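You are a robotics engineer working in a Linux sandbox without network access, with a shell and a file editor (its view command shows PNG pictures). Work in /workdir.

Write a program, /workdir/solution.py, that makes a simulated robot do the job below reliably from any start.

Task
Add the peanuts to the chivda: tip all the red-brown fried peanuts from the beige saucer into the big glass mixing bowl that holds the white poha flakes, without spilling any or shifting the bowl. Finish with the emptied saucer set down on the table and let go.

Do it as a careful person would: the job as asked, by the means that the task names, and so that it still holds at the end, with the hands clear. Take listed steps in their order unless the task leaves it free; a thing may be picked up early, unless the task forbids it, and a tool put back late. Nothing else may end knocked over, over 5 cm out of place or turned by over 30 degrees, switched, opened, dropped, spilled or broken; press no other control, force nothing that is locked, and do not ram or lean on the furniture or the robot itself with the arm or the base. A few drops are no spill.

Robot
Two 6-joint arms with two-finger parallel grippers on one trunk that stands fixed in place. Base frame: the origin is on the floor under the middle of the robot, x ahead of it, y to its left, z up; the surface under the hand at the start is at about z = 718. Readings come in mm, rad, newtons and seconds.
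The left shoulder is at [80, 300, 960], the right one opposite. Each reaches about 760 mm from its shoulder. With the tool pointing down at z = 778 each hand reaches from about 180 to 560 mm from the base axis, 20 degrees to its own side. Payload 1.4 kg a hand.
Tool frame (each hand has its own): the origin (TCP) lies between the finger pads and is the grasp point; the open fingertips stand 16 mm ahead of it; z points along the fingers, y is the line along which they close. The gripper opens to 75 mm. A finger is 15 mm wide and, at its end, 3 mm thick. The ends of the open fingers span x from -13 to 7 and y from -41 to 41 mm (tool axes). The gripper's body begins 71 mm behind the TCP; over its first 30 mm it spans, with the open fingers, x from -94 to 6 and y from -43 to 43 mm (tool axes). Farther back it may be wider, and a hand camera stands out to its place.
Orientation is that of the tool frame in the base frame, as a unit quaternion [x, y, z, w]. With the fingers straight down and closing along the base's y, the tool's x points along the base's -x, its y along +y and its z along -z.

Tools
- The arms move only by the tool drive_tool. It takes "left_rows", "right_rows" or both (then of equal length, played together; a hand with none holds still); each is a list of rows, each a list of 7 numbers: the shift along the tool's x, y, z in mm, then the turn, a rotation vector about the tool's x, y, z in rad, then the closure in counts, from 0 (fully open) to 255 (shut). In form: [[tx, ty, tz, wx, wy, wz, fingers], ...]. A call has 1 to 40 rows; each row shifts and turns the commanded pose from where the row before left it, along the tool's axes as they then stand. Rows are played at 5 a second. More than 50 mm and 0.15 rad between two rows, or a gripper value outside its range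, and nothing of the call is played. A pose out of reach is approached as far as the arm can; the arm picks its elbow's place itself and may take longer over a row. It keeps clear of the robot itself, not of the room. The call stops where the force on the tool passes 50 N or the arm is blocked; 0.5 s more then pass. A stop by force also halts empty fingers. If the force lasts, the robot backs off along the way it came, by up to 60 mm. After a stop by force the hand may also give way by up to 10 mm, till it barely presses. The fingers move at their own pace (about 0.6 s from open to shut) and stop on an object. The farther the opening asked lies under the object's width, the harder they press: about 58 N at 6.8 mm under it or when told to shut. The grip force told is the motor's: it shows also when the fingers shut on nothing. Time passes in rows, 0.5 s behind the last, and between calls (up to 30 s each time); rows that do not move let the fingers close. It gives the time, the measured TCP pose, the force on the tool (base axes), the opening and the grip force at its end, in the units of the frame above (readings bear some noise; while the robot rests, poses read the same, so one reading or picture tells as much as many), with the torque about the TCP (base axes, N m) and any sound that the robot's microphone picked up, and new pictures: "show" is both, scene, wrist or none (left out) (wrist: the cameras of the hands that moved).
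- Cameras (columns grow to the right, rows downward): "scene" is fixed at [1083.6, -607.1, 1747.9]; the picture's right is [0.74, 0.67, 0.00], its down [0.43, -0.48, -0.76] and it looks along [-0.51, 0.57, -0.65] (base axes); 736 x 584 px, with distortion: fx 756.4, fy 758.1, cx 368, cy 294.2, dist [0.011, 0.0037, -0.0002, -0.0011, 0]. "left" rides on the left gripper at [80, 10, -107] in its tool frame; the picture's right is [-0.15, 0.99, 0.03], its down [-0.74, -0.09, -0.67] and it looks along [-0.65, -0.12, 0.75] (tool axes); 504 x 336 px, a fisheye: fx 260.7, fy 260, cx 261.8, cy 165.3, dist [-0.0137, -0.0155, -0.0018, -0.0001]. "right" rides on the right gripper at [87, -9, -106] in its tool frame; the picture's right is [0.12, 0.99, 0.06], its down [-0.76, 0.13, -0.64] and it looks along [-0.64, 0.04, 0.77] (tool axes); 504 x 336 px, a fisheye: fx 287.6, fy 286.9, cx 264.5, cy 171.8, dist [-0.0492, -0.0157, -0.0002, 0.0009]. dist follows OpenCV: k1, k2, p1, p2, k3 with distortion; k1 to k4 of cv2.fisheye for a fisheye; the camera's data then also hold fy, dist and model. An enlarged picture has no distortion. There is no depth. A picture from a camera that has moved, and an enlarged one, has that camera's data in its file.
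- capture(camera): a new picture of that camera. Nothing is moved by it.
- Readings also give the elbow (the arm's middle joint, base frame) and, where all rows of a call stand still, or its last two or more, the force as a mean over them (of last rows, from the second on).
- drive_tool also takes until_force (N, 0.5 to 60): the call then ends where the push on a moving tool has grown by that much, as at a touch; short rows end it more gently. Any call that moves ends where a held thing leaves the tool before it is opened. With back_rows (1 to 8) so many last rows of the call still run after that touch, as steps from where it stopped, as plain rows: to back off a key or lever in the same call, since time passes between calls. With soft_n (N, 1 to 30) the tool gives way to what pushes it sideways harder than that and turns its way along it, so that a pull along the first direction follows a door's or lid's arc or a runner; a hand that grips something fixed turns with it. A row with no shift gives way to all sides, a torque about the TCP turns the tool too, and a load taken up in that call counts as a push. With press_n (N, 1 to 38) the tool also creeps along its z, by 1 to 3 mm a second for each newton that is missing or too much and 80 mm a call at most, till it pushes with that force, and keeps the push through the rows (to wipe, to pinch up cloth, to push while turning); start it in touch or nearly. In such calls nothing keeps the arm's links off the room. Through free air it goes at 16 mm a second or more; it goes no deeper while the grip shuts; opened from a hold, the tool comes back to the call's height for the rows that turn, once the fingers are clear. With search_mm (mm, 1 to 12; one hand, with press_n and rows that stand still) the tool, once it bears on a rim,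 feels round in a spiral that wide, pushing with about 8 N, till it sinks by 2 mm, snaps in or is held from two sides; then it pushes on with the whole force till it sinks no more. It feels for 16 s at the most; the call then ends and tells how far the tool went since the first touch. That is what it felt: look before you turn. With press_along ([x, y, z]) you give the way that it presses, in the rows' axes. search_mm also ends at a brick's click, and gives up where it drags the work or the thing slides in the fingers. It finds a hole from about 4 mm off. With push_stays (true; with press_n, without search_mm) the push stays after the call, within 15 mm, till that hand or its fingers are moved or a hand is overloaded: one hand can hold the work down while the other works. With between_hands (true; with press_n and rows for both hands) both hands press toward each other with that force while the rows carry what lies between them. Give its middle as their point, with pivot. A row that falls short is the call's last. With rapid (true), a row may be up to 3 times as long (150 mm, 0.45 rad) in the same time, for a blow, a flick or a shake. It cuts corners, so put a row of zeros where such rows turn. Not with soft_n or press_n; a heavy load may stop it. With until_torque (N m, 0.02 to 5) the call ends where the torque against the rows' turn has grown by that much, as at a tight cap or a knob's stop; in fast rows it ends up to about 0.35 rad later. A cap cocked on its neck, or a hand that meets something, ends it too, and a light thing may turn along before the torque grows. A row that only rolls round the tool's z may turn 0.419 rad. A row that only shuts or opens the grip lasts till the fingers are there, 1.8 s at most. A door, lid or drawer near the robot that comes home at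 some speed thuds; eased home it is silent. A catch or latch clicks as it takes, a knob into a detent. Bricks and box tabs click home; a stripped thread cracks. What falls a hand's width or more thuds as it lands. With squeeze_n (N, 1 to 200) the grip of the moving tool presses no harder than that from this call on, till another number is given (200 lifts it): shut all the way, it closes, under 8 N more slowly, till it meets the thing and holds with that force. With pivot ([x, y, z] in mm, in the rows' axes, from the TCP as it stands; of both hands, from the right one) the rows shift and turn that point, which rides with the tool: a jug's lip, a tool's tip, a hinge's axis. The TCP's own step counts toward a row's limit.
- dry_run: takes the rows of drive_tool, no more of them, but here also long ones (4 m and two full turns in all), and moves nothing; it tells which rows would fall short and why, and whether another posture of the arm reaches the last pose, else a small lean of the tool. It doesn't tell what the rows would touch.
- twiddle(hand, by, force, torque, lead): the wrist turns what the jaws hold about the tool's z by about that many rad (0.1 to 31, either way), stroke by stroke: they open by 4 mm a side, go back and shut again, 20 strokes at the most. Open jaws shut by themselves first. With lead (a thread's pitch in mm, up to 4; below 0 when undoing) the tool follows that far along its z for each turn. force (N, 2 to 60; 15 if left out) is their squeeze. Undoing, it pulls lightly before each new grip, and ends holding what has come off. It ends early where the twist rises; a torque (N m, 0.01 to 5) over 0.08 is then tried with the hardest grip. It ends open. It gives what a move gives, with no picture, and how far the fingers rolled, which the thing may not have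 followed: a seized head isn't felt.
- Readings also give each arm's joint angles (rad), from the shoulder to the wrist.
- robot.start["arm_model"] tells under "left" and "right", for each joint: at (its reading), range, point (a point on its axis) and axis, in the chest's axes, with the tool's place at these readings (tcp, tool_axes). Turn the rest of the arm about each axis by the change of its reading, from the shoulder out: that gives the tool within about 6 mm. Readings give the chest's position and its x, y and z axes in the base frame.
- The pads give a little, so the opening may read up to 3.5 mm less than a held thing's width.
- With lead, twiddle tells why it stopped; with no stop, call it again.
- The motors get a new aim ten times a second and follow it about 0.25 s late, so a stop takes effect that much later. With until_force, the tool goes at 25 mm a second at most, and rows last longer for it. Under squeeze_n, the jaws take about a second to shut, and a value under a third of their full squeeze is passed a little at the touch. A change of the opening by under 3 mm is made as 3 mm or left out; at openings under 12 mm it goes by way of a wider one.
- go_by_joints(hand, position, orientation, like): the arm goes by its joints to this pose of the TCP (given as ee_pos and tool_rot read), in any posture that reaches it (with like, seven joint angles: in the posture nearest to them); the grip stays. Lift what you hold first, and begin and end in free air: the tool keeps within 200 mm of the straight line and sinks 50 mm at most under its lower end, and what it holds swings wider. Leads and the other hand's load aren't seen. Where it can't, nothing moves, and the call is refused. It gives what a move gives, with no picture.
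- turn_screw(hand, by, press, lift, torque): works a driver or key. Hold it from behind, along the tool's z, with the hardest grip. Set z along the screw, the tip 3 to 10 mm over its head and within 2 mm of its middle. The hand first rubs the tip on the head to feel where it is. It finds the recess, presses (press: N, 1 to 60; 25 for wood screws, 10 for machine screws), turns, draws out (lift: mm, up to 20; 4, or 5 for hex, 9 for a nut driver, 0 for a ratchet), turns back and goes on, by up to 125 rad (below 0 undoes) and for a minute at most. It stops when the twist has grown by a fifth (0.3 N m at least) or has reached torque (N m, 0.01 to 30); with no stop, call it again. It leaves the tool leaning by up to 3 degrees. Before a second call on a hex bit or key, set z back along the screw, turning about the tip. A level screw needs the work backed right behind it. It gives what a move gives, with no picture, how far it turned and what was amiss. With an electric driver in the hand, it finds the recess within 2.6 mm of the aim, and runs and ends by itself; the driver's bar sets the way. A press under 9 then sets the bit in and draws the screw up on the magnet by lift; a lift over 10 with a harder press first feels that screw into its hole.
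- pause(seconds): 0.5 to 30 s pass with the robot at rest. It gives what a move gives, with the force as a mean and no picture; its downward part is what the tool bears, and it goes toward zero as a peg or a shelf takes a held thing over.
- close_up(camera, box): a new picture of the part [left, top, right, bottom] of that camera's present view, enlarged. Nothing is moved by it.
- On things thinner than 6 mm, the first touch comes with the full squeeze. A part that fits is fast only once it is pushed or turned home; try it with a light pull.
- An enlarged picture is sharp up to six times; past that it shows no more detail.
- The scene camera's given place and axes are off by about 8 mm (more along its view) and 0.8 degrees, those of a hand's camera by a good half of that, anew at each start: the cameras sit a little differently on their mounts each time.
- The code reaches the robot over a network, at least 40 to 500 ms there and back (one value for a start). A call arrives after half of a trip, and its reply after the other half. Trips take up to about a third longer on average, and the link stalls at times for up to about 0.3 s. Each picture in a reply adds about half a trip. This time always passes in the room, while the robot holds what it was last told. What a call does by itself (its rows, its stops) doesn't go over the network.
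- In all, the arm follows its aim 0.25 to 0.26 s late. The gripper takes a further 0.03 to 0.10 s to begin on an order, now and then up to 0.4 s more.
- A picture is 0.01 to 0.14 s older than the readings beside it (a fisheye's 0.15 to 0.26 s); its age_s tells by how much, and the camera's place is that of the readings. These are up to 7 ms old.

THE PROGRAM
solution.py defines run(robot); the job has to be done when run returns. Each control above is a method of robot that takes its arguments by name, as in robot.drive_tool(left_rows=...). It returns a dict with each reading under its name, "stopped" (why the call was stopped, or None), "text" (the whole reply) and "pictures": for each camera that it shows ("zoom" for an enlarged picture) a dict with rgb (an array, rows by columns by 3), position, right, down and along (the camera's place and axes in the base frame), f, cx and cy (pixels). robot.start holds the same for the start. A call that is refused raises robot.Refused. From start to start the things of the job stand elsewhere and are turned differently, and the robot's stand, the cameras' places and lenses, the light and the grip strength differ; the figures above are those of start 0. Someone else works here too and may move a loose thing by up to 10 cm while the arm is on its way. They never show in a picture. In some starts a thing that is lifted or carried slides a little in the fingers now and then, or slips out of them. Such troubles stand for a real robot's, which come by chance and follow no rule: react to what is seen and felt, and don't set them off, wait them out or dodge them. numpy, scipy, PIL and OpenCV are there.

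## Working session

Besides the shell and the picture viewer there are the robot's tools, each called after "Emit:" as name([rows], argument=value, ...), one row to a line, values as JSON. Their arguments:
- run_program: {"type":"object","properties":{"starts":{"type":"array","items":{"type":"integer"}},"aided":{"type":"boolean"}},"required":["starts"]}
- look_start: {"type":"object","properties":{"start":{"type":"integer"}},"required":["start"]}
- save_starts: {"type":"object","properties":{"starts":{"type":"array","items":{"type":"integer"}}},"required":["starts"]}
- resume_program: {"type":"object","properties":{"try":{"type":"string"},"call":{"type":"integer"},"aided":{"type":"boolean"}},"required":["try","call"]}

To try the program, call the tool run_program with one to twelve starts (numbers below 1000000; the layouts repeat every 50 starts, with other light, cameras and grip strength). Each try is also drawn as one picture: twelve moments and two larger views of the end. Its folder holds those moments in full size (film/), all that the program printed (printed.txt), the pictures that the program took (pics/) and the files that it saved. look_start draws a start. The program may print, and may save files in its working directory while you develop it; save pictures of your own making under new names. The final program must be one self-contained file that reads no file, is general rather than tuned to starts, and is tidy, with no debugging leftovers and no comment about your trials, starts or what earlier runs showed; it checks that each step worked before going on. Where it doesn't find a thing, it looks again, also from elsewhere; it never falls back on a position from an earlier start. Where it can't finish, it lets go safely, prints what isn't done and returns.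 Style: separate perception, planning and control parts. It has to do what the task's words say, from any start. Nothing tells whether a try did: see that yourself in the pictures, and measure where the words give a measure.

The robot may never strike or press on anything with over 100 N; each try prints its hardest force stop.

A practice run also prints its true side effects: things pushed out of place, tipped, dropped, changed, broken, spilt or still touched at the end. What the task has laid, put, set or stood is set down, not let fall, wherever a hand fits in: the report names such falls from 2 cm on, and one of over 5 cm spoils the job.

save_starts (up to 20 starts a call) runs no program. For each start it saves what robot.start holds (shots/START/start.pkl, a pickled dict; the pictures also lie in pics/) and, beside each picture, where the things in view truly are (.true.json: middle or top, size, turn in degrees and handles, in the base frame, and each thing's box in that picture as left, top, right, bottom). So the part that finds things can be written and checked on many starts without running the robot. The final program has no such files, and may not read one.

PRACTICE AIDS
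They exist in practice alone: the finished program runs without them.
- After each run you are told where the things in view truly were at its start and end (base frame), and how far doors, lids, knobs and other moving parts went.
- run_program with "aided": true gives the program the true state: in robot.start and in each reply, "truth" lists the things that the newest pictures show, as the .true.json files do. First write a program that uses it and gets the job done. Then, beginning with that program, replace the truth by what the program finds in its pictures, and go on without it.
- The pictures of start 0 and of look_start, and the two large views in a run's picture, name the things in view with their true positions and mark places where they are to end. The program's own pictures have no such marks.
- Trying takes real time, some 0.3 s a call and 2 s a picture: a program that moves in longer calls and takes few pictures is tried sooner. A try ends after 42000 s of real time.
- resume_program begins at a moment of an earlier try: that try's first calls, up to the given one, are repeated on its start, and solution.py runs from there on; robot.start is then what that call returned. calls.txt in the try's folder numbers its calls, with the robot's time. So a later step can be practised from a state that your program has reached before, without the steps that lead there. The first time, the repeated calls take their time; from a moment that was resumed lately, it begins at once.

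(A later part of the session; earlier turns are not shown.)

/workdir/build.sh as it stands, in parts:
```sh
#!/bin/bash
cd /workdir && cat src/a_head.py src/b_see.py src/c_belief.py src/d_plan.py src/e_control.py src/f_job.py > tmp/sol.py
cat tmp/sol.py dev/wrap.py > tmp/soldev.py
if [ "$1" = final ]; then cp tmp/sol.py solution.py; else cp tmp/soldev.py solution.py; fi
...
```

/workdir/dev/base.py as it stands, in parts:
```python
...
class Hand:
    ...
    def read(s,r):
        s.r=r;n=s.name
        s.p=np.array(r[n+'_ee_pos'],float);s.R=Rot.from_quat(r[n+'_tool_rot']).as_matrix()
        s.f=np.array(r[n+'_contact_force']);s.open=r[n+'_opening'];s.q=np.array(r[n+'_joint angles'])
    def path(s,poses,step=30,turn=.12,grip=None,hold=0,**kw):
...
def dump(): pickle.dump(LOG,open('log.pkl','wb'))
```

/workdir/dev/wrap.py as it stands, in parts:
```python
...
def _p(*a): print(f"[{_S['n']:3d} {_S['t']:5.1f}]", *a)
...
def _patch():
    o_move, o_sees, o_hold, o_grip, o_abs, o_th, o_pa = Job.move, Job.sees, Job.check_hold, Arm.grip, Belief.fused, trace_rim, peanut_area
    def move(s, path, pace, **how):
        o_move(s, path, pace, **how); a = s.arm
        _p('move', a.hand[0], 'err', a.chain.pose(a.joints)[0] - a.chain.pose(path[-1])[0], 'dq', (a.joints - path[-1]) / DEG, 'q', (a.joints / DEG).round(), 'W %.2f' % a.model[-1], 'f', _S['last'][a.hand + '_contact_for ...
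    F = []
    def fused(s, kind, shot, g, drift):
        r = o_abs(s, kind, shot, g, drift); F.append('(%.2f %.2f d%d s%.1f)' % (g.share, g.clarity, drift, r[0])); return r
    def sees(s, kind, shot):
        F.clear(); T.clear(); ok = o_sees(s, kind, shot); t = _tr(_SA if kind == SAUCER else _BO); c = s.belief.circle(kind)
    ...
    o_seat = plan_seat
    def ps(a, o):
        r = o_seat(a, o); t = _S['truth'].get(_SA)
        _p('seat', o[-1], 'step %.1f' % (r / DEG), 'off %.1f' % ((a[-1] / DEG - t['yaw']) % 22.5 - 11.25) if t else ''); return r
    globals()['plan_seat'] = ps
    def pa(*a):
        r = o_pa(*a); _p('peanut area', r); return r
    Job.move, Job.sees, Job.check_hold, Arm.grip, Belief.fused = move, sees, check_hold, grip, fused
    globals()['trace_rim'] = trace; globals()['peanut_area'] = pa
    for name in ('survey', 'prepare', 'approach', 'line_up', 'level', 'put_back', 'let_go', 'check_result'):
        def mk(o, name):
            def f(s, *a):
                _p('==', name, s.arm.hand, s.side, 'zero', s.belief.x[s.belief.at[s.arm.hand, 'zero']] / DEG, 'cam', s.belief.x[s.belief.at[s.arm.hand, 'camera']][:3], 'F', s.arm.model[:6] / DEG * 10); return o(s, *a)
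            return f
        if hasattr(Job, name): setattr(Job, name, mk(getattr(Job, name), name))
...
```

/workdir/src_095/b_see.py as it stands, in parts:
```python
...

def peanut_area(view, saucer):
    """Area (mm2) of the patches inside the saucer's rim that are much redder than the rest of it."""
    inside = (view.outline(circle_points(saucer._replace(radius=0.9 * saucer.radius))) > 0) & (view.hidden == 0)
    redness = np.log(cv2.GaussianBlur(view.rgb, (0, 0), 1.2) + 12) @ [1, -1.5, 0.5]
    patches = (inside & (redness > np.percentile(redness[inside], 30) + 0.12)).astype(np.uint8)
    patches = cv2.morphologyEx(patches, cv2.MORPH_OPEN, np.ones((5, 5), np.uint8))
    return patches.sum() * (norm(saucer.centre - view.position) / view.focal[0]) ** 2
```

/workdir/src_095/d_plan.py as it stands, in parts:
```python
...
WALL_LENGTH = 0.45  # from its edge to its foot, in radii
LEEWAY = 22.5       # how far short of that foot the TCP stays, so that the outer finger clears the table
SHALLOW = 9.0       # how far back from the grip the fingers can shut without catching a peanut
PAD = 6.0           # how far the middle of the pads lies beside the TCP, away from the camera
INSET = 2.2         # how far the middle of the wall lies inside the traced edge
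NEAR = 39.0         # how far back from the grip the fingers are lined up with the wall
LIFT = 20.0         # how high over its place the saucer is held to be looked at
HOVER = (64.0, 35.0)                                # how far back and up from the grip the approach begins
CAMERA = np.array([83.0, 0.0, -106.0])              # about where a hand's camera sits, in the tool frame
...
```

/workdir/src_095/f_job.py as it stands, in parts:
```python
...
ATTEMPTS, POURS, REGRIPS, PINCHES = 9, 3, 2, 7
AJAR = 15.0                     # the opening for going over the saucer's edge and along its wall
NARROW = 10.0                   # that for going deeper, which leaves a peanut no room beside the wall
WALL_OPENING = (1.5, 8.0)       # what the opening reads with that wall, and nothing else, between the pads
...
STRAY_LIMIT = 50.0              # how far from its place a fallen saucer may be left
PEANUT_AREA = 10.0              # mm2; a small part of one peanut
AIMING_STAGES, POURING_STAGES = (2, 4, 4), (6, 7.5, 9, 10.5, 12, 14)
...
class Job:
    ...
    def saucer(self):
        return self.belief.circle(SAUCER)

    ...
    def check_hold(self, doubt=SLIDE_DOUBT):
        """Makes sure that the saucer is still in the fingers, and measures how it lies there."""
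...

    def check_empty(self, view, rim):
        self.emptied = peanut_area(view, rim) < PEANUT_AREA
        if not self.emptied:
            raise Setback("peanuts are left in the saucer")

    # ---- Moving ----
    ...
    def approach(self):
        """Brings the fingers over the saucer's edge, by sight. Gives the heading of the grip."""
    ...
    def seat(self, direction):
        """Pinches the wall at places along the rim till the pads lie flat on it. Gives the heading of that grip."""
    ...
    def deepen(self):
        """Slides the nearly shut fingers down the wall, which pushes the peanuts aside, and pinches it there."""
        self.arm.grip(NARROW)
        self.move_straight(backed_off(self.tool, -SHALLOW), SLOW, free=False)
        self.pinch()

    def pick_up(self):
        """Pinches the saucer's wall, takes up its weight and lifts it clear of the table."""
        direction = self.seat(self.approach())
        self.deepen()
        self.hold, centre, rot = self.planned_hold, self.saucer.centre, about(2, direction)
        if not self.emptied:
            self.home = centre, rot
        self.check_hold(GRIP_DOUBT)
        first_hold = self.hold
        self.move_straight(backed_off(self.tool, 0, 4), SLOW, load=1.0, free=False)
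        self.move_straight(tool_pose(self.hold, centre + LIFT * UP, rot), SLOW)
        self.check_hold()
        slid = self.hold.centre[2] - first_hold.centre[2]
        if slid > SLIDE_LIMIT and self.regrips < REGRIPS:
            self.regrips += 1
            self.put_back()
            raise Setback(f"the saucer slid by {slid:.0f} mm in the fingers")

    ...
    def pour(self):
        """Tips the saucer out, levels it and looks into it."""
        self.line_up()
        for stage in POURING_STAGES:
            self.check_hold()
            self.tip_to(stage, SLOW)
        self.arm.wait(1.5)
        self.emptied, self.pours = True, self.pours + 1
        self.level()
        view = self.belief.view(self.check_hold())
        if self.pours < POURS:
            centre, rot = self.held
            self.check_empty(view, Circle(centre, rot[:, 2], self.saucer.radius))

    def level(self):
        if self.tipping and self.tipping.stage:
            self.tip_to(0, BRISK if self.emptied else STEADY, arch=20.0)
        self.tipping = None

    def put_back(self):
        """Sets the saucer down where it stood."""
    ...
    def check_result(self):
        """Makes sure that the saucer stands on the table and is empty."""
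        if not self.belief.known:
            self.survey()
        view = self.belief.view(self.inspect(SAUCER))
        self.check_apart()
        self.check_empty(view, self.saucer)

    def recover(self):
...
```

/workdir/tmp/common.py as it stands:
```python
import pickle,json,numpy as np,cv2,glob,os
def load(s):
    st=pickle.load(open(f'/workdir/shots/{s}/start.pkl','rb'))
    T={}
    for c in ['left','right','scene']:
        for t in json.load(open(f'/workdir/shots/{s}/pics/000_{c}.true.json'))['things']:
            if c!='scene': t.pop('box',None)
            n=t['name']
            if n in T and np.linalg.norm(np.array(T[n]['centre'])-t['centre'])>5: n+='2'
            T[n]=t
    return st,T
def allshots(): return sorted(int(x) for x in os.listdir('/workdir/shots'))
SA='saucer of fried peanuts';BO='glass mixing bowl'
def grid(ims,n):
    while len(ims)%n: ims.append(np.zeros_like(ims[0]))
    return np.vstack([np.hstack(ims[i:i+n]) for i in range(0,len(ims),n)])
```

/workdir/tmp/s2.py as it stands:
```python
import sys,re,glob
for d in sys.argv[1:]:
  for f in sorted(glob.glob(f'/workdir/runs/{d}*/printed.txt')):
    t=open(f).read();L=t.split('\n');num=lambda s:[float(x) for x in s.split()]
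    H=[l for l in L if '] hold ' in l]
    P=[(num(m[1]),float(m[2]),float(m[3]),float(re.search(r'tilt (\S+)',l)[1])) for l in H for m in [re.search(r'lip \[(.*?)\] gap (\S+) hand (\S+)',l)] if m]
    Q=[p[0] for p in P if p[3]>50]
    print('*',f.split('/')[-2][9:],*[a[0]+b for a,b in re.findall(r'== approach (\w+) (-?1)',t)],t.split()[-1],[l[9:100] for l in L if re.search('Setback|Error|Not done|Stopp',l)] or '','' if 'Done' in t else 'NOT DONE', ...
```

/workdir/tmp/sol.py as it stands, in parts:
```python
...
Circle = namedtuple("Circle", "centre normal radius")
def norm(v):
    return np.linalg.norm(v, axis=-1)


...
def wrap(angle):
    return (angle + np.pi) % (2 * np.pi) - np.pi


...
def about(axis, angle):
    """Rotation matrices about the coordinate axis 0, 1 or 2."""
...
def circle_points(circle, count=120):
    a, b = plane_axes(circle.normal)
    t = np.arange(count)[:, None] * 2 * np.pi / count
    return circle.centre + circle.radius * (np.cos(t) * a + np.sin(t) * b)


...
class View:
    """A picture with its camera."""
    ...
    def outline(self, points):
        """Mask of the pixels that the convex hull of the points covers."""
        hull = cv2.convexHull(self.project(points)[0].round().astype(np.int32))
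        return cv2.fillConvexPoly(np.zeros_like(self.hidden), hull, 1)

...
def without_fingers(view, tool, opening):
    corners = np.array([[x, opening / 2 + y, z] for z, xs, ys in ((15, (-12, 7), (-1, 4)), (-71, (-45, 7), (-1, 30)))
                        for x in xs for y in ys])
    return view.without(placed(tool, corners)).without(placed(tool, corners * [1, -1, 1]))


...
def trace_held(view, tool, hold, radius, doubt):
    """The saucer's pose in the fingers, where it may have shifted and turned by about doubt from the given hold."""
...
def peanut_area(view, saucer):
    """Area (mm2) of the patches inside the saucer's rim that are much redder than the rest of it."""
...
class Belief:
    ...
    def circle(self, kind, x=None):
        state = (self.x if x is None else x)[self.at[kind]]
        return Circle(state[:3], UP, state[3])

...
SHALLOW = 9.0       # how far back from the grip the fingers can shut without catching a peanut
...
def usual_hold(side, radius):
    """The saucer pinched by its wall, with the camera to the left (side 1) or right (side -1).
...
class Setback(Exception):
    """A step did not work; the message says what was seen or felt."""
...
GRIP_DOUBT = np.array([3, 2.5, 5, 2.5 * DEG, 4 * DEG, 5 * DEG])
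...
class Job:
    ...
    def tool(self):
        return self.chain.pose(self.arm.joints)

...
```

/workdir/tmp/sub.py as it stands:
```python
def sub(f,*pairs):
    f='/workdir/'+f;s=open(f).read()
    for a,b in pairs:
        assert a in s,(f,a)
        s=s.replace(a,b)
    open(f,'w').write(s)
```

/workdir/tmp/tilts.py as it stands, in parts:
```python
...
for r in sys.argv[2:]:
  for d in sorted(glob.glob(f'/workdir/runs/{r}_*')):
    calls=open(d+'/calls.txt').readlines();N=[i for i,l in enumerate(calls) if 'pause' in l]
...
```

```bash
cd /workdir && cat > tmp/e1.py <<'EOF'
import sys; sys.path.insert(0,'tmp')
from sub import sub
sub('src/f_job.py',
('''    def check_empty(self, view, rim):
        self.emptied = peanut_area(view, rim) < PEANUT_AREA
        if not self.emptied:
            raise Setback("peanuts are left in the saucer")
''','''    def holds_peanuts(self):
        """Whether the hand's camera shows a peanut in the held saucer."""
        view = self.belief.view(self.check_hold())
        centre, rot = self.held
        return peanut_area(view, Circle(centre, rot[:, 2], self.saucer.radius)) > PEANUT_AREA

    def ask_for_another_pour(self):
        self.emptied = False
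        raise (Setback if self.pours < POURS else Impasse)("peanuts are left in the saucer")
'''),
('''        direction = self.seat(self.approach())
        self.deepen()
        self.hold, centre, rot = self.planned_hold, self.saucer.centre, about(2, direction)
        if not self.emptied:
            self.home = centre, rot
''','''        direction = self.seat(self.approach())
        hold, centre, rot = self.planned_hold, self.saucer.centre, about(2, direction)
        if self.pours and not self.emptied:
            # The fingertips may have held a peanut back, so now they stay high on the wall.
            hold = hold._replace(centre=hold.centre + [0, 0, SHALLOW])
        else:
            self.deepen()
        self.hold = hold
        if not self.pours or self.home is None:
            self.home = centre, rot
'''),
('''        """Tips the saucer out, levels it and looks into it."""''','''        """Tips the saucer out and looks into it, both upturned and level again."""'''),
('''        self.level()
        view = self.belief.view(self.check_hold())
        if self.pours < POURS:
            centre, rot = self.held
            self.check_empty(view, Circle(centre, rot[:, 2], self.saucer.radius))
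''','''        held_back = self.holds_peanuts()
        self.level()
        if self.holds_peanuts() or held_back:
            self.emptied = False
            self.put_back()
            self.ask_for_another_pour()
'''),
('''        self.check_empty(view, self.saucer)
''','''        if peanut_area(view, self.saucer) > PEANUT_AREA:
            self.ask_for_another_pour()
'''))
EOF
python3 tmp/e1.py && ./build.sh && diff src_095/f_job.py src/f_job.py | head -80
```

```text
110,113c110,118
<     def check_empty(self, view, rim):
<         self.emptied = peanut_area(view, rim) < PEANUT_AREA
<         if not self.emptied:
<             raise Setback("peanuts are left in the saucer")
---
>     def holds_peanuts(self):
>         """Whether the hand's camera shows a peanut in the held saucer."""
>         view = self.belief.view(self.check_hold())
>         centre, rot = self.held
>         return peanut_area(view, Circle(centre, rot[:, 2], self.saucer.radius)) > PEANUT_AREA
> 
>     def ask_for_another_pour(self):
>         self.emptied = False
>         raise (Setback if self.pours < POURS else Impasse)("peanuts are left in the saucer")
262,264c267,274
<         self.deepen()
<         self.hold, centre, rot = self.planned_hold, self.saucer.centre, about(2, direction)
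<         if not self.emptied:
---
>         hold, centre, rot = self.planned_hold, self.saucer.centre, about(2, direction)
>         if self.pours and not self.emptied:
>             # The fingertips may have held a peanut back, so now they stay high on the wall.
>             hold = hold._replace(centre=hold.centre + [0, 0, SHALLOW])
>         else:
>             self.deepen()
>         self.hold = hold
>         if not self.pours or self.home is None:
295c305
<         """Tips the saucer out, levels it and looks into it."""
---
>         """Tips the saucer out and looks into it, both upturned and level again."""
301a312
>         held_back = self.holds_peanuts()
303,306c314,317
<         view = self.belief.view(self.check_hold())
<         if self.pours < POURS:
<             centre, rot = self.held
<             self.check_empty(view, Circle(centre, rot[:, 2], self.saucer.radius))
---
>         if self.holds_peanuts() or held_back:
>             self.emptied = False
>             self.put_back()
>             self.ask_for_another_pour()
339c350,351
<         self.check_empty(view, self.saucer)
---
>         if peanut_area(view, self.saucer) > PEANUT_AREA:
>             self.ask_for_another_pour()
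```

Emit:
run_program(starts=[348,353,346], aided=true)

```text
start 348: the program ran to its end; ended at 133 s after 60 calls; force stops 0; side effects: none; picture: runs/099_start348/film.png
truly, at the start (base frame, mm): saucer of fried peanuts middle [354.0, -95.0, 751.0], turned 163.0 degrees; glass mixing bowl middle [721.0, 113.0, 802.0], turned 144.0 degrees; spoon middle [550.0, -283.0, 745.0], turned 16.0 degrees; teaspoon middle [600.0, -360.0, 744.0], turned 4.0 degrees; saucer of chana dal middle [614.0, 422.0, 748.0], turned -91.0 degrees; steel snack bowl middle [536.0, 537.0, 757.0], turned -132.0 degrees; napkin middle [592.0, -492.0, 739.0], its own corners [[496.0, -392.0, 738.0], [496.0, -398.0, 739.0], [503.0, -397.0, 740.0], [507.0, -394.0, 741.0]], 26% lying open; flowered plate middle [642.0, -130.0, 749.0], turned -63.0 degrees; salt cup middle [723.0, -345.0, 748.0], turned -140.0 degrees; round wooden board middle [694.0, 132.0, 749.0], turned -91.0 degrees; openwork place mat middle [714.0, 134.0, 738.0], turned -91.0 degrees; turmeric cup middle [755.0, -422.0, 748.0], turned -51.0 degrees; kitchen scale tare button middle [517.0, 684.0, 756.0], slid to -0.0 (shut 0.0, open 2.0); artificial fir tree middle [814.0, 282.0, 817.0], turned -91.0 degrees; sugar cup middle [806.0, -329.0, 750.0], turned -79.0 degrees; steel snack bowl middle [682.0, 603.0, 757.0], turned -78.0 degrees
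truly, at the end (base frame, mm): saucer of fried peanuts middle [352.0, -88.0, 751.0], turned 153.0 degrees; glass mixing bowl middle [721.0, 113.0, 802.0], turned 144.0 degrees
truly, parts that move: kitchen scale tare button slides from 0 (shut) to 2 (open) mm: -0 at the start, -0 to -0 on the way, -0 at the end
                                                                                                                                                                                                                                                                                                                                                                                                                                                                                                                                                                                                                                                                                                                                                                                                                                                                                                                                                                                                                                                                                                                                                                                                                                                                                                                                                                                                                                                                                                                                                                                                                                                                                                                                                                                                                                                                                                                                                                                                                                                                                                                                                                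                                                                                                                                                                                                                                                                                                                                                                                                                          end 133.1

start 353: the program ran to its end; ended at 386 s after 191 calls; force stops 0; side effects: none; picture: runs/099_start353/film.png
truly, at the start (base frame, mm): saucer of fried peanuts middle [419.0, -180.0, 741.0], turned -52.0 degrees; glass mixing bowl middle [709.0, 58.0, 791.0], turned -4.0 degrees; saucer of chana dal middle [552.0, 365.0, 738.0], turned -127.0 degrees; spoon middle [577.0, -325.0, 735.0], turned -14.0 degrees; teaspoon middle [573.0, -386.0, 734.0], turned -19.0 degrees; steel snack bowl middle [543.0, 511.0, 747.0], turned -124.0 degrees; flowered plate middle [665.0, -170.0, 739.0], turned -60.0 degrees; salt cup middle [712.0, -322.0, 738.0], turned -86.0 degrees; napkin middle [633.0, -531.0, 729.0], its own corners [[534.0, -437.0, 728.0], [534.0, -443.0, 729.0], [541.0, -441.0, 730.0], [544.0, -438.0, 731.0]], 26% lying open; kitchen scale tare button middle [519.0, 641.0, 745.0], slid to -0.0 (shut 0.0, open 2.0); steel snack bowl middle [693.0, 515.0, 747.0], turned -113.0 degrees; round wooden board middle [702.0, 93.0, 739.0], turned -88.0 degrees; openwork place mat middle [723.0, 96.0, 728.0], turned -88.0 degrees; turmeric cup middle [761.0, -477.0, 738.0], turned -101.0 degrees; chilli cup middle [811.0, -318.0, 738.0], turned -106.0 degrees; artificial fir tree middle [815.0, 248.0, 807.0], turned -88.0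 degrees
truly, at the end (base frame, mm): saucer of fried peanuts middle [419.0, -179.0, 741.0], turned -47.0 degrees; glass mixing bowl middle [709.0, 58.0, 791.0], turned -4.0 degrees; saucer of chana dal middle [552.0, 365.0, 738.0], turned -127.0 degrees
truly, parts that move: kitchen scale tare button slides from 0 (shut) to 2 (open) mm: -0 at the start, -0 to -0 on the way, -0 at the end
                                                                                                                                                                                                                                                                                                                                                                                                                                                                                                                                                                                                                                                                                                                                                                                                                                                                                                                                                                                                                                                                                                                                                                                                                                                                                                                                                                                                                                                                                                                                                                                                                                                                                                                                                                                                                                                                                                                                                                                                                                                                               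                                                                                                                                                                                                                                                                                                                                                                                                                                                                                                           end 385.5

start 346: the program ran to its end; ended at 441 s after 217 calls; force stops 0; side effects: none; picture: runs/099_start346/film.png
truly, at the start (base frame, mm): saucer of fried peanuts middle [364.0, -184.0, 771.0], turned 161.0 degrees; glass mixing bowl middle [634.0, 66.0, 822.0], turned -5.0 degrees; spoon middle [490.0, -383.0, 766.0], turned 5.0 degrees; saucer of chana dal middle [574.0, 360.0, 768.0], turned -70.0 degrees; steel snack bowl middle [478.0, 484.0, 778.0], turned -107.0 degrees; flowered plate middle [581.0, -193.0, 769.0], turned -62.0 degrees; teaspoon middle [561.0, -434.0, 764.0], turned 4.0 degrees; napkin middle [542.0, -549.0, 759.0], its own corners [[446.0, -454.0, 758.0], [446.0, -461.0, 759.0], [453.0, -459.0, 760.0], [456.0, -456.0, 761.0]], 26% lying open; salt cup middle [675.0, -384.0, 768.0], turned -118.0 degrees; kitchen scale tare button middle [440.0, 591.0, 776.0], slid to -0.0 (shut 0.0, open 2.0); steel snack bowl middle [623.0, 500.0, 778.0], turned -102.0 degrees; round wooden board middle [623.0, 65.0, 770.0], turned -90.0 degrees; artificial fir tree middle [737.0, 216.0, 837.0], turned -90.0 degrees; openwork place mat middle [643.0, 68.0, 758.0], turned -90.0 degrees; turmeric cup middle [716.0, -447.0, 768.0],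 turned -142.0 degrees; artificial spider plant middle [728.0, -132.0, 847.0], turned -90.0 degrees
truly, at the end (base frame, mm): saucer of fried peanuts middle [367.0, -189.0, 771.0], turned -159.0 degrees; glass mixing bowl middle [634.0, 66.0, 822.0], turned -5.0 degrees; steel snack bowl middle [478.0, 484.0, 778.0], turned -107.0 degrees; saucer of chana dal middle [574.0, 360.0, 768.0], turned -70.0 degrees; kitchen scale tare button middle [440.0, 591.0, 776.0], slid to -0.0 (shut 0.0, open 2.0); napkin middle [542.0, -549.0, 759.0], its own corners [[446.0, -454.0, 758.0], [446.0, -461.0, 759.0], [453.0, -459.0, 760.0], [456.0, -456.0, 761.0]], 26% lying open
truly, parts that move: kitchen scale tare button slides from 0 (shut) to 2 (open) mm: -0 at the start, -0 to -0 on the way, -0 at the end
                                                                                                                                                                                                                                                                                                                                                                                                                                                                                                                                                                                                                                                                                                                                                                                                                                                                                                                                                                                                                                                                                                                                                                                                                                                                                                                                                                                                                                                                                                                                                                                                                                           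                                                                                                                                                                                                                                                                                                                                                                                                                                                                                                                                                                                                                                                                                                                                                                                                                                                                                                                                               end 440.6
```

```bash
cd /workdir && python3 tmp/s2.py 099; grep -h "peanut area" runs/099*/printed.txt; cat tmp/pc2.py; cat tmp/replay.py | head -60
```

```text
* 346 r1 r1 r1 r1 440.6 ['peanuts are left in the saucer', 'the saucer is no longer where it was', 'peanuts are left in the saucer', ' peanuts are left in the saucer', ' the peanuts are not all in the bowl.'] NOT DONE A 144 0.0 38. 0.0 61. 0.0 seat 5.1 5.2 3.9 4.3 5.2 4.7 3.7 | b 17 17 15 11 11 11 5 5 2 2 2 2 2 2 -2 -2 -2 -2 -1 -1 -1 -1 -1 -1 -1 -1 -1 -1 -1 -1 -1 -2 -2 -2 -2 -2 -4 -4 -4 -4 -4 -4 | gap 16 17 lip [-15.0, 4.0, 8.0]
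* 348 l-1 133.1   A 0.0 0.0 0.0 seat 4.2 | b 8 8 6 6 6 6 5 1 2 2 2 3 2 0 | gap 28 38 lip [-13.0, -5.0, 12.0]
* 353 r1 r1 r1 385.5 ['peanuts are left in the saucer', 'peanuts are left in the saucer', ' peanuts are left in the saucer', ' the peanuts are not all in the bowl.'] NOT DONE A 570 0.0 516 0.0 479 0.0 seat 5.1 4.2 5.1 4.5 3.9 5.1 3.9 | b 9 9 5 7 7 5 5 5 8 6 6 6 6 6 -1 -1 -2 -2 -2 -3 -2 -2 -2 -2 -4 -5 -5 -5 1 1 -5 -4 -4 -2 -3 -3 -3 -3 -3 -3 -3 -3 | gap 26 46 lip [-9.0, 7.0, -1.0]
[ 68 119.0] peanut area 144.44508178046075
[ 70 127.8] peanut area 0.0
[141 271.5] peanut area 38.58844817062399
[143 280.6] peanut area 0.0
[206 404.8] peanut area 61.03158194425282
[208 413.7] peanut area 0.0
[ 46  91.3] peanut area 0.0
[ 49 100.9] peanut area 0.0
[ 59 127.9] peanut area 0.0
[ 54  97.5] peanut area 570.3127444296653
[ 56 105.7] peanut area 0.0
[119 226.1] peanut area 516.9350174080171
[121 234.6] peanut area 0.0
[180 349.5] peanut area 479.067930691355
[182 357.6] peanut area 0.0
# pc2.py NCOL SCALE run:call ...
import glob,cv2,numpy as np,sys
nc=int(sys.argv[1]);s=float(sys.argv[2]);t=[]
for a in sys.argv[3:]:
    r,n=a.split(':');d='/workdir/runs/'+r;calls=open(d+'/calls.txt').readlines()
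    p=[f for f in sorted(glob.glob(d+'/pics/*.png')) if '/000_' not in f]
    f=p[sum('capture' in l for l in calls[:int(n)])-1]
    t.append(cv2.putText(cv2.resize((255*(cv2.imread(f)/255)**.75).astype(np.uint8),(int(504*s),int(336*s)),interpolation=cv2.INTER_CUBIC),r[9:]+' c'+n,(2,14),0,.5,(0,255,255)))
t+=[t[0]*0]*(-len(t)%nc)
cv2.imwrite('/workdir/tmp/m0.png',np.vstack([np.hstack(t[i:i+nc]) for i in range(0,len(t),nc)]))
"""replay.py RUN [calls...]: feeds the logged replies to the present program; draws overlays for the given capture calls"""
import sys;sys.path.insert(0,'/workdir/tmp')
from common import *
def load_log(run):
    L=pickle.load(open(f'/workdir/runs/{run}/log.pkl','rb'))
    fs={c:sorted(glob.glob(f'/workdir/runs/{run}/pics/*_{c}.png')) for c in ('left','right','scene','zoom')}
    for i,(n,kw,r) in enumerate(L):
        for c,p in r['pictures'].items():
            p['rgb']=cv2.imread(fs[c].pop(0))[...,::-1]
    return L
class End(BaseException): pass
class Replay:
    replay=True
    class Refused(Exception): pass
    def __init__(s,run): s.L=load_log(run);s.start=s.L[0][2];s.i=0
    def nxt(s,name,kw):
        if s.i+1>=len(s.L): raise End
        if name=='drive_tool':
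            rows=[v for k,v in kw.items() if k.endswith('_rows')][0]
            if len(rows)==40 and any(rows[-1][:6]): return [e for e in s.L[:s.i+1] if 't' in e[2]][-1][2]
            while True:
                s.i+=1
                if s.L[s.i][0]!=name: print('DIVERGED',s.i,name);raise End
                rows=[v for k,v in s.L[s.i][1].items() if k.endswith('_rows')][0]
                if s.L[s.i][2]['stopped'] or not(len(rows)==40 and any(rows[-1][:6])): return s.L[s.i][2]
        s.i+=1
        if s.L[s.i][0]!=name or kw.get('camera')!=s.L[s.i][1].get('camera'): print('DIVERGED',s.i,name);raise End
        return s.L[s.i][2]
    def __getattr__(s,name): return lambda **kw: s.nxt(name,kw)
def draw(view,circles,label,Z=2):
    im=np.ascontiguousarray(view.rgb[...,::-1]).clip(0,255).astype(np.uint8)
    im=cv2.resize(im,None,fx=Z,fy=Z,interpolation=cv2.INTER_CUBIC)
    cs,_=cv2.findContours(cv2.resize(view.hidden,None,fx=Z,fy=Z,interpolation=0),cv2.RETR_LIST,cv2.CHAIN_APPROX_SIMPLE);cv2.drawContours(im,cs,-1,(255,100,0),1)
    for c,col in zip(circles,[(0,255,0),(0,255,255),(255,0,255)]):
        for p in view.project(circle_points(c,60))[0]: cv2.circle(im,tuple(((p+.5)*Z-.5).round().astype(int).tolist()),2,col,-1)
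    cv2.putText(im,label,(5,25),0,.8,(0,255,255),2);return im
from sol import circle_points
if __name__=='__main__':
    import soldev as S
    R=Replay(sys.argv[1]);want=[int(a) for a in sys.argv[2:]];ims={}
    os_,oh=S.Job.sees,S.Job.check_hold
    def show(j,shot,kind):
        if R.i in want:
            cs=[j.belief.circle(kind)]+([S.Circle(j.held[0],j.held[1][:,2],j.saucer.radius)] if j.hold else [])
            ims[R.i]=cv2.resize(draw(j.belief.view(shot),cs,f'{R.i}'),(756,504),interpolation=cv2.INTER_AREA)
    def sees(j,kind,shot):
        r=os_(j,kind,shot);show(j,shot,kind);return r
    def ch(j,*a):
        r=oh(j,*a);show(j,r,S.BOWL);return r
    S.Job.sees,S.Job.check_hold=sees,ch
    try: S.run(R)
    except End: pass
    if ims: cv2.imwrite('/workdir/tmp/m0.png',grid(list(ims.values()),2))
```

```bash
cd /workdir && python3 tmp/pc2.py 3 1 099_start346:68 099_start346:141 099_start346:206 099_start353:54 099_start353:119 099_start348:46
```

```text
(no output)
```

View /workdir/tmp/m0.png

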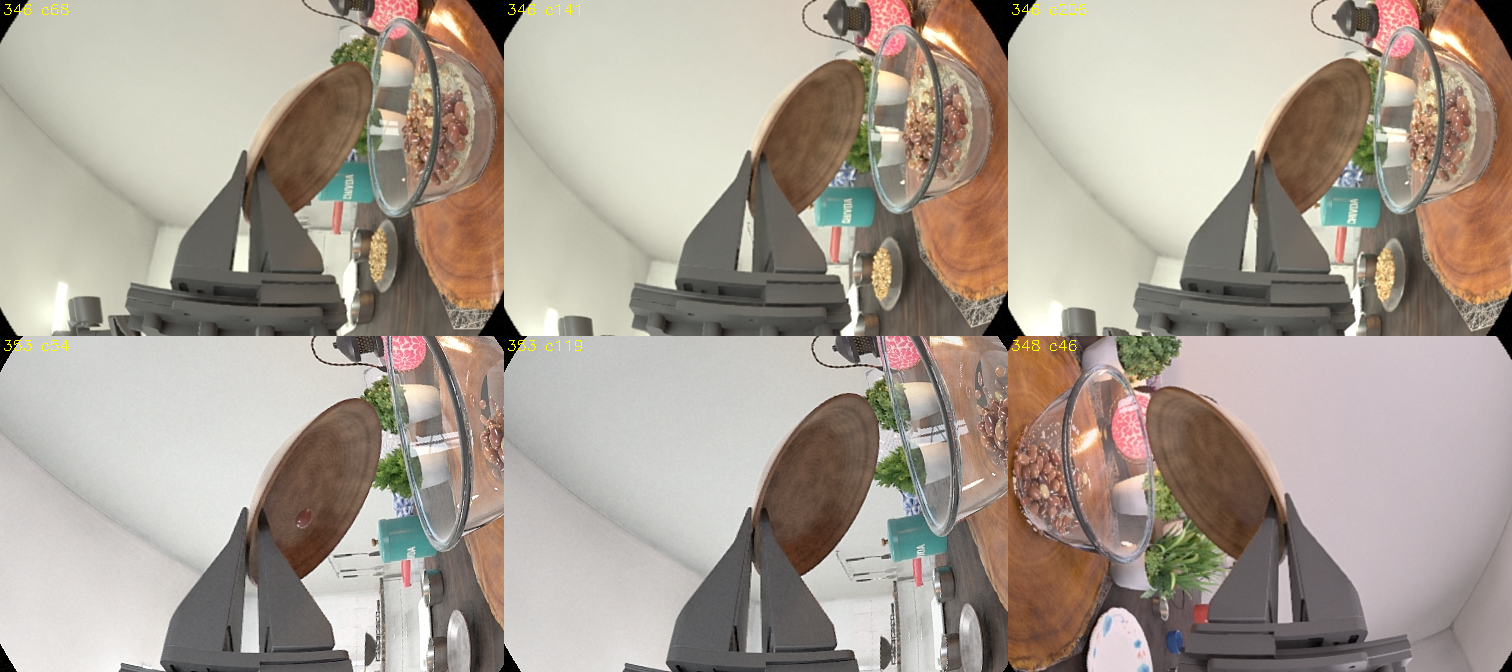

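```bash
cd /workdir && cat > tmp/mkset.py <<'EOF'
import sys;sys.path.insert(0,'/workdir/tmp')
import glob,json,pickle,cv2,numpy as np,os,re
from sol import *
from multiprocessing import Pool
def pic(f):
    p=json.load(open(f[:-4]+'.json'));p['rgb']=cv2.imread(f)[...,::-1];return p
def do(d):
    out=[]
    try:
        calls=open(d+'/calls.txt').readlines()
        allp=[f for f in sorted(glob.glob(d+'/pics/*.png')) if '/000_' not in f]
        for n in [i for i,l in enumerate(calls) if 'pause' in l]:
            k=sum('capture' in l for l in calls[:n])
            ks=[(k-1,'120')]+([(k,'140'),(k+1,'0')] if 'capture' in calls[n+1] else [(k,'0')])
            for kk,lab in ks:
                f=allp[kk];hand=f.split('_')[-1][:-4]
                if hand=='scene': continue
                v=View(pic(f));v0=View(pic(d+f'/pics/000_{hand}.png'))
                t0=(np.array([398,301 if hand=='left' else -301,886.]),np.diag([-1.,1,-1]))
                R=v.rot@v0.rot.T;tool=(v.position+R@(t0[0]-v0.position),R@t0[1])
                v=without_fingers(v,tool,4.0)
                # side: where the beige is
                best=None
                for side in (1,-1):
                    h=usual_hold(side,68.);h=h._replace(centre=h.centre+[0,0,6])
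                    sc=[]
                    import sol
                    o=sol.fit_outline
                    def fo(*a):
                        r=o(*a);sc.append(r[1]);return r
                    sol.fit_outline=fo
                    for _ in range(3): h=trace_held(v,tool,h,68.,GRIP_DOUBT*1.2)
                    sol.fit_outline=o
                    if best is None or sc[-1]>best[0]: best=(sc[-1],h)
                h=best[1];c=Circle(tool[0]+tool[1]@h.centre,(tool[1]@h.rot)[:,2],68.)
                out.append((d.split('/')[-1].replace('start','')+f':{n}:{lab}',v,c,best[0]))
    except Exception as e: print(d,repr(e))
    return out
if __name__=='__main__':
    ds=[d for r in sys.argv[2:] for d in sorted(glob.glob(f'/workdir/runs/{r}_*'))]
    with Pool(os.cpu_count()) as P: S=sum(P.map(do,ds),[])
    print(len(S),np.round(sorted(s[3] for s in S)[:20],2))
    pickle.dump(S,open(f'/workdir/tmp/{sys.argv[1]}.pkl','wb'))
EOF
nproc; cat runs/099_start353/pics/$(ls runs/099_start353/pics | grep json | grep -v true | tail -1) | head -c 600; time OMP_NUM_THREADS=1 python3 tmp/mkset.py tset 070 082 088 089 095 098 099
```

```text
2
{"position": [260.6, -175.7, 844.3], "right": [0.6688, 0.3706, 0.6445], "down": [0.1083, -0.9062, 0.4087], "along": [0.7355, -0.2035, -0.6462], "f": 259.4, "cx": 257.7, "cy": 171.3, "fy": 258.7, "dist": [0.007, -0.0084, 0.0035, 0.0005], "model": "fisheye", "age_s": 0.226}143 [0.45 0.48 0.48 0.48 0.49 0.49 0.49 0.49 0.49 0.5  0.5  0.5  0.5  0.5
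 0.5  0.51 0.51 0.51 0.51 0.51]
real	1m17.192s
user	2m8.982s
sys	0m1.674s
```

```bash
cd /workdir && cat > tmp/det.py <<'EOF'
import sys;sys.path.insert(0,'/workdir/tmp')
import pickle,cv2,numpy as np
from sol import *
S=sum([pickle.load(open(f'/workdir/tmp/{n}.pkl','rb')) for n in sys.argv[1:]],[])
def contrast(view,saucer):
    inside=(view.outline(circle_points(saucer._replace(radius=0.9*saucer.radius)))>0)&(view.hidden==0)
    ppm=view.focal[0]/norm(saucer.centre-view.position)
    red=np.log(view.rgb+12)@[1,-1.5,0.5]
    def mean(w): return gaussian_filter(red*inside,w*ppm)/np.maximum(gaussian_filter(inside*1.,w*ppm),1e-6)
    c=(mean(1.5)-mean(6))*(gaussian_filter(inside*1.,1.5*ppm)>0.9)
    return c,inside
R=[]
for n,v,c,s in S:
    k,ins=contrast(v,c);y,x=np.unravel_index(k.argmax(),k.shape);R.append((k.max(),n,v,x,y,peanut_area(v,c)))
R.sort(key=lambda r:-r[0])
for r in R[:20]: print('%.3f'%r[0],r[1],'%.0f'%r[5])
print(np.percentile([r[0] for r in R],[10,50,75,90]))
t=[]
for k,n,v,x,y,_ in R[:18]:
    im=(255*(v.rgb[...,::-1]/255)**.7).astype(np.uint8).copy();cv2.circle(im,(int(x),int(y)),16,(0,255,0),1)
    t.append(cv2.putText(im[30:270,130:390].copy(),n+' %.3f'%k,(2,14),0,.5,(0,0,255)))
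cv2.imwrite('/workdir/tmp/m0.png',np.vstack([np.hstack(t[i:i+6]) for i in range(0,18,6)]))
EOF
python3 tmp/det.py tset
```

```text
0.268 098_352:51:0 2493
0.243 098_353:58:0 936
0.231 099_353:52:120 341
0.212 098_353:58:120 330
0.211 099_353:52:140 481
0.194 099_353:178:0 820
0.184 099_346:139:0 2840
0.183 082_326:70:0 2944
0.171 099_346:204:0 1792
0.168 099_346:66:0 1705
0.159 082_307:52:0 1459
0.152 098_348:45:120 46
0.138 070_307:42:0 1214
0.130 082_31:86:0 779
0.124 099_346:139:140 0
0.115 088_341:60:0 1423
0.114 095_101:56:0 546
0.111 095_237:86:120 39
0.097 095_31:76:0 851
0.061 082_320:62:120 181
[0.01133538 0.02287196 0.0368273  0.12190026]
```

View /workdir/tmp/m0.png

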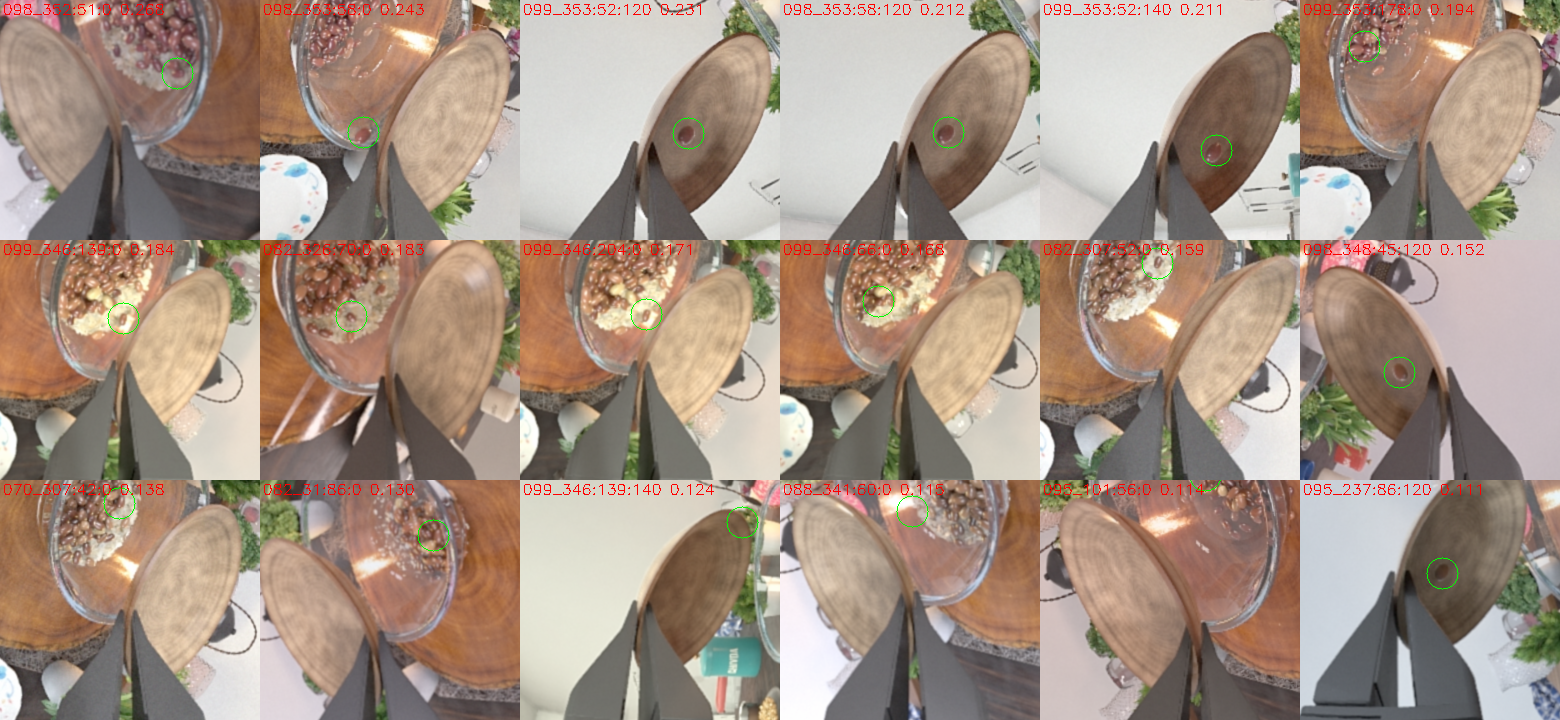

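```bash
cd /workdir && grep -h -A2 "grip [789]" runs/089*/printed.txt | cut -c1-170; cat > tmp/e2.py <<'EOF'
import sys; sys.path.insert(0,'tmp')
from sub import sub
sub('src/f_job.py',
('''        hold, centre, rot = self.planned_hold, self.saucer.centre, about(2, direction)
        if self.pours and not self.emptied:
            # The fingertips may have held a peanut back, so now they stay high on the wall.
            hold = hold._replace(centre=hold.centre + [0, 0, SHALLOW])
        else:
            self.deepen()
        self.hold = hold
''','''        self.deepen()
        self.hold, centre, rot = self.planned_hold, self.saucer.centre, about(2, direction)
'''),
('''        return peanut_area(view, Circle(centre, rot[:, 2], self.saucer.radius)) > PEANUT_AREA
''','''        return reddest_spot(view, Circle(centre, rot[:, 2], self.saucer.radius)) > PEANUT_REDNESS
'''),
('peanut_area(view, self.saucer) > PEANUT_AREA','reddest_spot(view, self.saucer) > PEANUT_REDNESS'),
('PEANUT_AREA = 10.0              # mm2; a small part of one peanut','PEANUT_REDNESS = 0.08           # a spot that stands out from the saucer by more than this is a peanut'),
('NARROW = 10.0                   #','NARROW = 8.5                    #'))
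s=open('src/b_see.py').read()
i=s.index('def peanut_area')
s=s[:i]+'''def reddest_spot(view, saucer):
    """By how much the reddest spot of a peanut's size inside the saucer's rim stands out from what is around it."""
    def share(width):
        return gaussian_filter(inside, width * view.focal[0] / norm(saucer.centre - view.position)) + 1e-9

    def mean(width):
        return gaussian_filter(redness * inside, width * view.focal[0] / norm(saucer.centre - view.position)) / share(width)

    inside = 1.0 * view.outline(circle_points(saucer._replace(radius=0.87 * saucer.radius))) * (view.hidden == 0)
    redness = np.log(view.rgb + 12) @ [1, -1.5, 0.5]
    return np.max((mean(1.5) - mean(6.0)) * (share(1.5) > 0.9))

'''
s=s.replace('''    def share(width):
        return gaussian_filter(inside, width * view.focal[0] / norm(saucer.centre - view.position)) + 1e-9

    def mean(width):
        return gaussian_filter(redness * inside, width * view.focal[0] / norm(saucer.centre - view.position)) / share(width)

    inside = 1.0''','''    def mean(width):
        return gaussian_filter(redness * inside, width * scale) / (gaussian_filter(inside, width * scale) + 1e-9)

    scale = view.focal[0] / norm(saucer.centre - view.position)
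    inside = 1.0''').replace('(share(1.5) > 0.9)','(gaussian_filter(inside, 1.5 * scale) > 0.9)')
open('src/b_see.py','w').write(s)
sub('src/d_plan.py',('LEEWAY = 22.5','LEEWAY = 23.5'),('SHALLOW = 9.0','SHALLOW = 8.0'),('NEAR = 39.0','NEAR = 38.0'),('HOVER = (64.0','HOVER = (63.0'))
sub('dev/wrap.py',('trace_rim, peanut_area','trace_rim, reddest_spot'),("globals()['peanut_area']","globals()['reddest_spot']"),("_p('peanut area', r)","_p('peanut area', round(1000*r))"))
EOF
python3 tmp/e2.py && ./build.sh && tail -22 src/b_see.py; tail -c 200 src_095/b_see.py | cat -A | tail -4
```

```text
[ 22  42.0] grip 7.800000000000001 8.4 0.1
[ 23  44.0] move l err [ 0.2 -0.7  1.2] dq [ 0.  -0.1 -0.1  0.1  0.2  0.1] q [-32.  50. 126. -38.  23. -70.] W 2.40 f [-1.6, 2.0, 3.3] op 8.4
[ 24  46.0] grip 0.0 4.8 7.1
--
[ 59 140.0] grip 75.0 75.0 0.1
[ 59 140.0] == check_result left -1 zero [-0.5  0.4  0.2  0.2 -2.4  1.2] cam [-6.8  1.9  0.8] F [-0.6 -1.5  1.1 -1.7 -1.5 -0.3]
[ 60 144.9] move l err [ 2.2 -0.5  2.6] dq [ 0.1 -0.1 -0.5  0.1 -0.   0.1] q [-45.  62.  43.  73.   3.  -1.] W 0.99 f [1.4, -1.1, -0.1] op 75.0
--
[ 54  72.7] grip 7.9 8.5 0.0
[ 55  74.5] move l err [1.4 0.4 1.9] dq [ 0.2 -0.  -0.4  0.6  0.2  0.4] q [-48.  54.  80.  13.  38. -43.] W 2.40 f [-2.9, 3.7, 2.2] op 8.5
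[ 56  76.2] grip 0.0 5.6 7.3
--
[ 93 162.8] grip 75.0 74.8 0.1
[ 93 162.8] == check_result left -1 zero [-0.1  0.9  0.7  0.7 -1.6 -2.6] cam [ 1.2 -4.6  1.2] F [-0.  -2.3 -1.1  0.7 -0.5  0.7]
[ 94 164.6] move l err [-1.2  0.2 -2.1] dq [-0.1 -0.1  0.8 -0.8  0.1  0. ] q [-45.  32.  87.  27.  35. -36.] W 1.75 f [-3.2, 1.3, -4.0] op 74.8
--
[ 46  69.1] grip 7.9 8.7 0.1
[ 47  71.0] move l err [ 0.8 -0.1  2. ] dq [ 0.1 -0.2  0.1 -0.2  0.1 -0. ] q [-27.  28. 121.  -6.  34. -50.] W 2.40 f [-2.2, 2.1, 1.7] op 8.7
[ 48  72.8] grip 0.0 5.5 6.8
--
[ 83 158.2] grip 75.0 75.1 0.0
[ 83 158.2] == check_result left -1 zero [-0.   0.4  0.6  1.4 -0.9 -1.6] cam [ 2.1  1.6 -0.7] F [ 1.4  0.2  0.4 -0.1  0.1  2.2]
[ 84 162.2] move l err [-1.6  0.8 -0.3] dq [-0.1 -0.1  0.2  0.2 -0.1 -0.4] q [-47.  32.  66.  70.   1.   1.] W 2.03 f [-5.2, 6.8, -2.4] op 75.1
--
[ 24  35.4] grip 7.800000000000001 8.2 0.0
[ 25  37.1] move r err [0.4 0.4 0.6] dq [ 0.1 -0.1 -0.2  0.3  0.   0. ] q [ -0.  39. 136.  -7. -45.  15.] W 2.40 f [-0.8, -0.7, 1.8] op 8.2
[ 26  38.8] grip 0.0 4.9 6.9
--
[ 36  57.6] grip 75.0 74.7 0.0
[ 36  57.6] == prepare right 1 zero [ 0.2 -0.4 -0.1  1.1  1.1  1.8] cam [-3.7 -0.4  0.8] F [ 0.2  0.1 -2.7  3.5  0.9 -1. ]
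[ 36  57.6] == survey right 1 zero [ 0.2 -0.4 -0.1  1.1  1.1  1.8] cam [-3.7 -0.4  0.8] F [ 0.2  0.1 -2.7  3.5  0.9 -1. ]
--
[ 65 100.4] grip 7.2 7.2 0.1
[ 66 102.2] move r err [ 4.1 -3.2  4.8] dq [-0.6 -1.   0.   0.2 -0.1  0.1] q [ -7.  40. 128.   4. -46.   6.] W 2.87 f [-1.4, -2.8, 5.3] op 7.2
[ 67 103.8] grip 0.0 4.2 6.9
--
[102 187.9] grip 75.0 74.7 0.1
[102 187.9] == check_result right 1 zero [ 0.1 -0.5 -0.1  1.4  0.9  1.7] cam [-3.3 -0.4  1. ] F [ 0.4 -1.1 -0.1  1.2 -0.5  1.6]
[103 191.5] move r err [ 0.2 -0.1 -0.2] dq [-0.1  0.2 -0.2  0.2 -0.1  0.1] q [26. 28. 98. 57. -1. -2.] W 3.33 f [-2.0, -1.9, -0.9] op 74.7
--
[ 22  37.9] grip 7.0 6.9 0.0
[ 23  39.8] move l err [ 3.2 -1.2  4.2] dq [ 0.2 -0.3 -0.  -0.6  0.4  0.1] q [-31.  44. 128. -33.  21. -67.] W 2.40 f [-2.2, 1.4, 3.7] op 7.0
[ 24  41.5] grip 0.0 3.8 6.4
--
[ 60 127.3] grip 75.0 75.0 0.0
[ 60 127.3] == check_result left -1 zero [-0.1 -0.2  0.7 -2.3 -0.2 -2.6] cam [0.3 0.1 0.2] F [-1.9 -2.7  3.9 -4.7 -3.  -2.4]
[ 61 132.0] move l err [2.  0.8 1.3] dq [ 0.2 -0.2  0.  -0.1 -0.3 -0.1] q [-44.  47.  62.  68.   1.   3.] W 1.47 f [-3.1, 3.7, -0.2] op 75.0
        outward = np.exp(1j * np.angle(1j * (np.roll(rim, 1, 1) - np.roll(rim, -1, 1)))).astype(np.complex64)
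        outward *= np.sign(((rim - rim.mean(1, keepdims=True)) / outward).real)
        reach = np.stack([outward.real, outward.imag], -1) @ np.swapaxes(pixels, 1, 2)
        return np.hstack([rim, np.take_along_axis(points, reach.argmax(-1), 1)]), np.tile(outward, 2)

    x, new, old = fit_outline(view, outlines, 6)
    if new < old + 0.05:
        return hold
    centre, rot = holds(x)
    return hold._replace(centre=centre, rot=turn_onto(hold.rot[:, 2], rot[:, 2]) @ hold.rot)


def reddest_spot(view, saucer):
    """By how much the reddest spot of a peanut's size inside the saucer's rim stands out from what is around it."""
    def mean(width):
        return gaussian_filter(redness * inside, width * scale) / (gaussian_filter(inside, width * scale) + 1e-9)

    scale = view.focal[0] / norm(saucer.centre - view.position)
    inside = 1.0 * view.outline(circle_points(saucer._replace(radius=0.87 * saucer.radius))) * (view.hidden == 0)
    redness = np.log(view.rgb + 12) @ [1, -1.5, 0.5]
    return np.max((mean(1.5) - mean(6.0)) * (gaussian_filter(inside, 1.5 * scale) > 0.9))

    patches = cv2.morphologyEx(patches, cv2.MORPH_OPEN, np.ones((5, 5), np.uint8))$
    return patches.sum() * (norm(saucer.centre - view.position) / view.focal[0]) ** 2$
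$
$
```

```bash
cd /workdir && echo >> src/b_see.py && ./build.sh && grep -n -B4 -A2 "^Shot = " tmp/sol.py
```

```text
505-    redness = np.log(view.rgb + 12) @ [1, -1.5, 0.5]
506-    return np.max((mean(1.5) - mean(6.0)) * (gaussian_filter(inside, 1.5 * scale) > 0.9))
507-
508-
509:Shot = namedtuple("Shot", "camera view joints")
510-
511-
```

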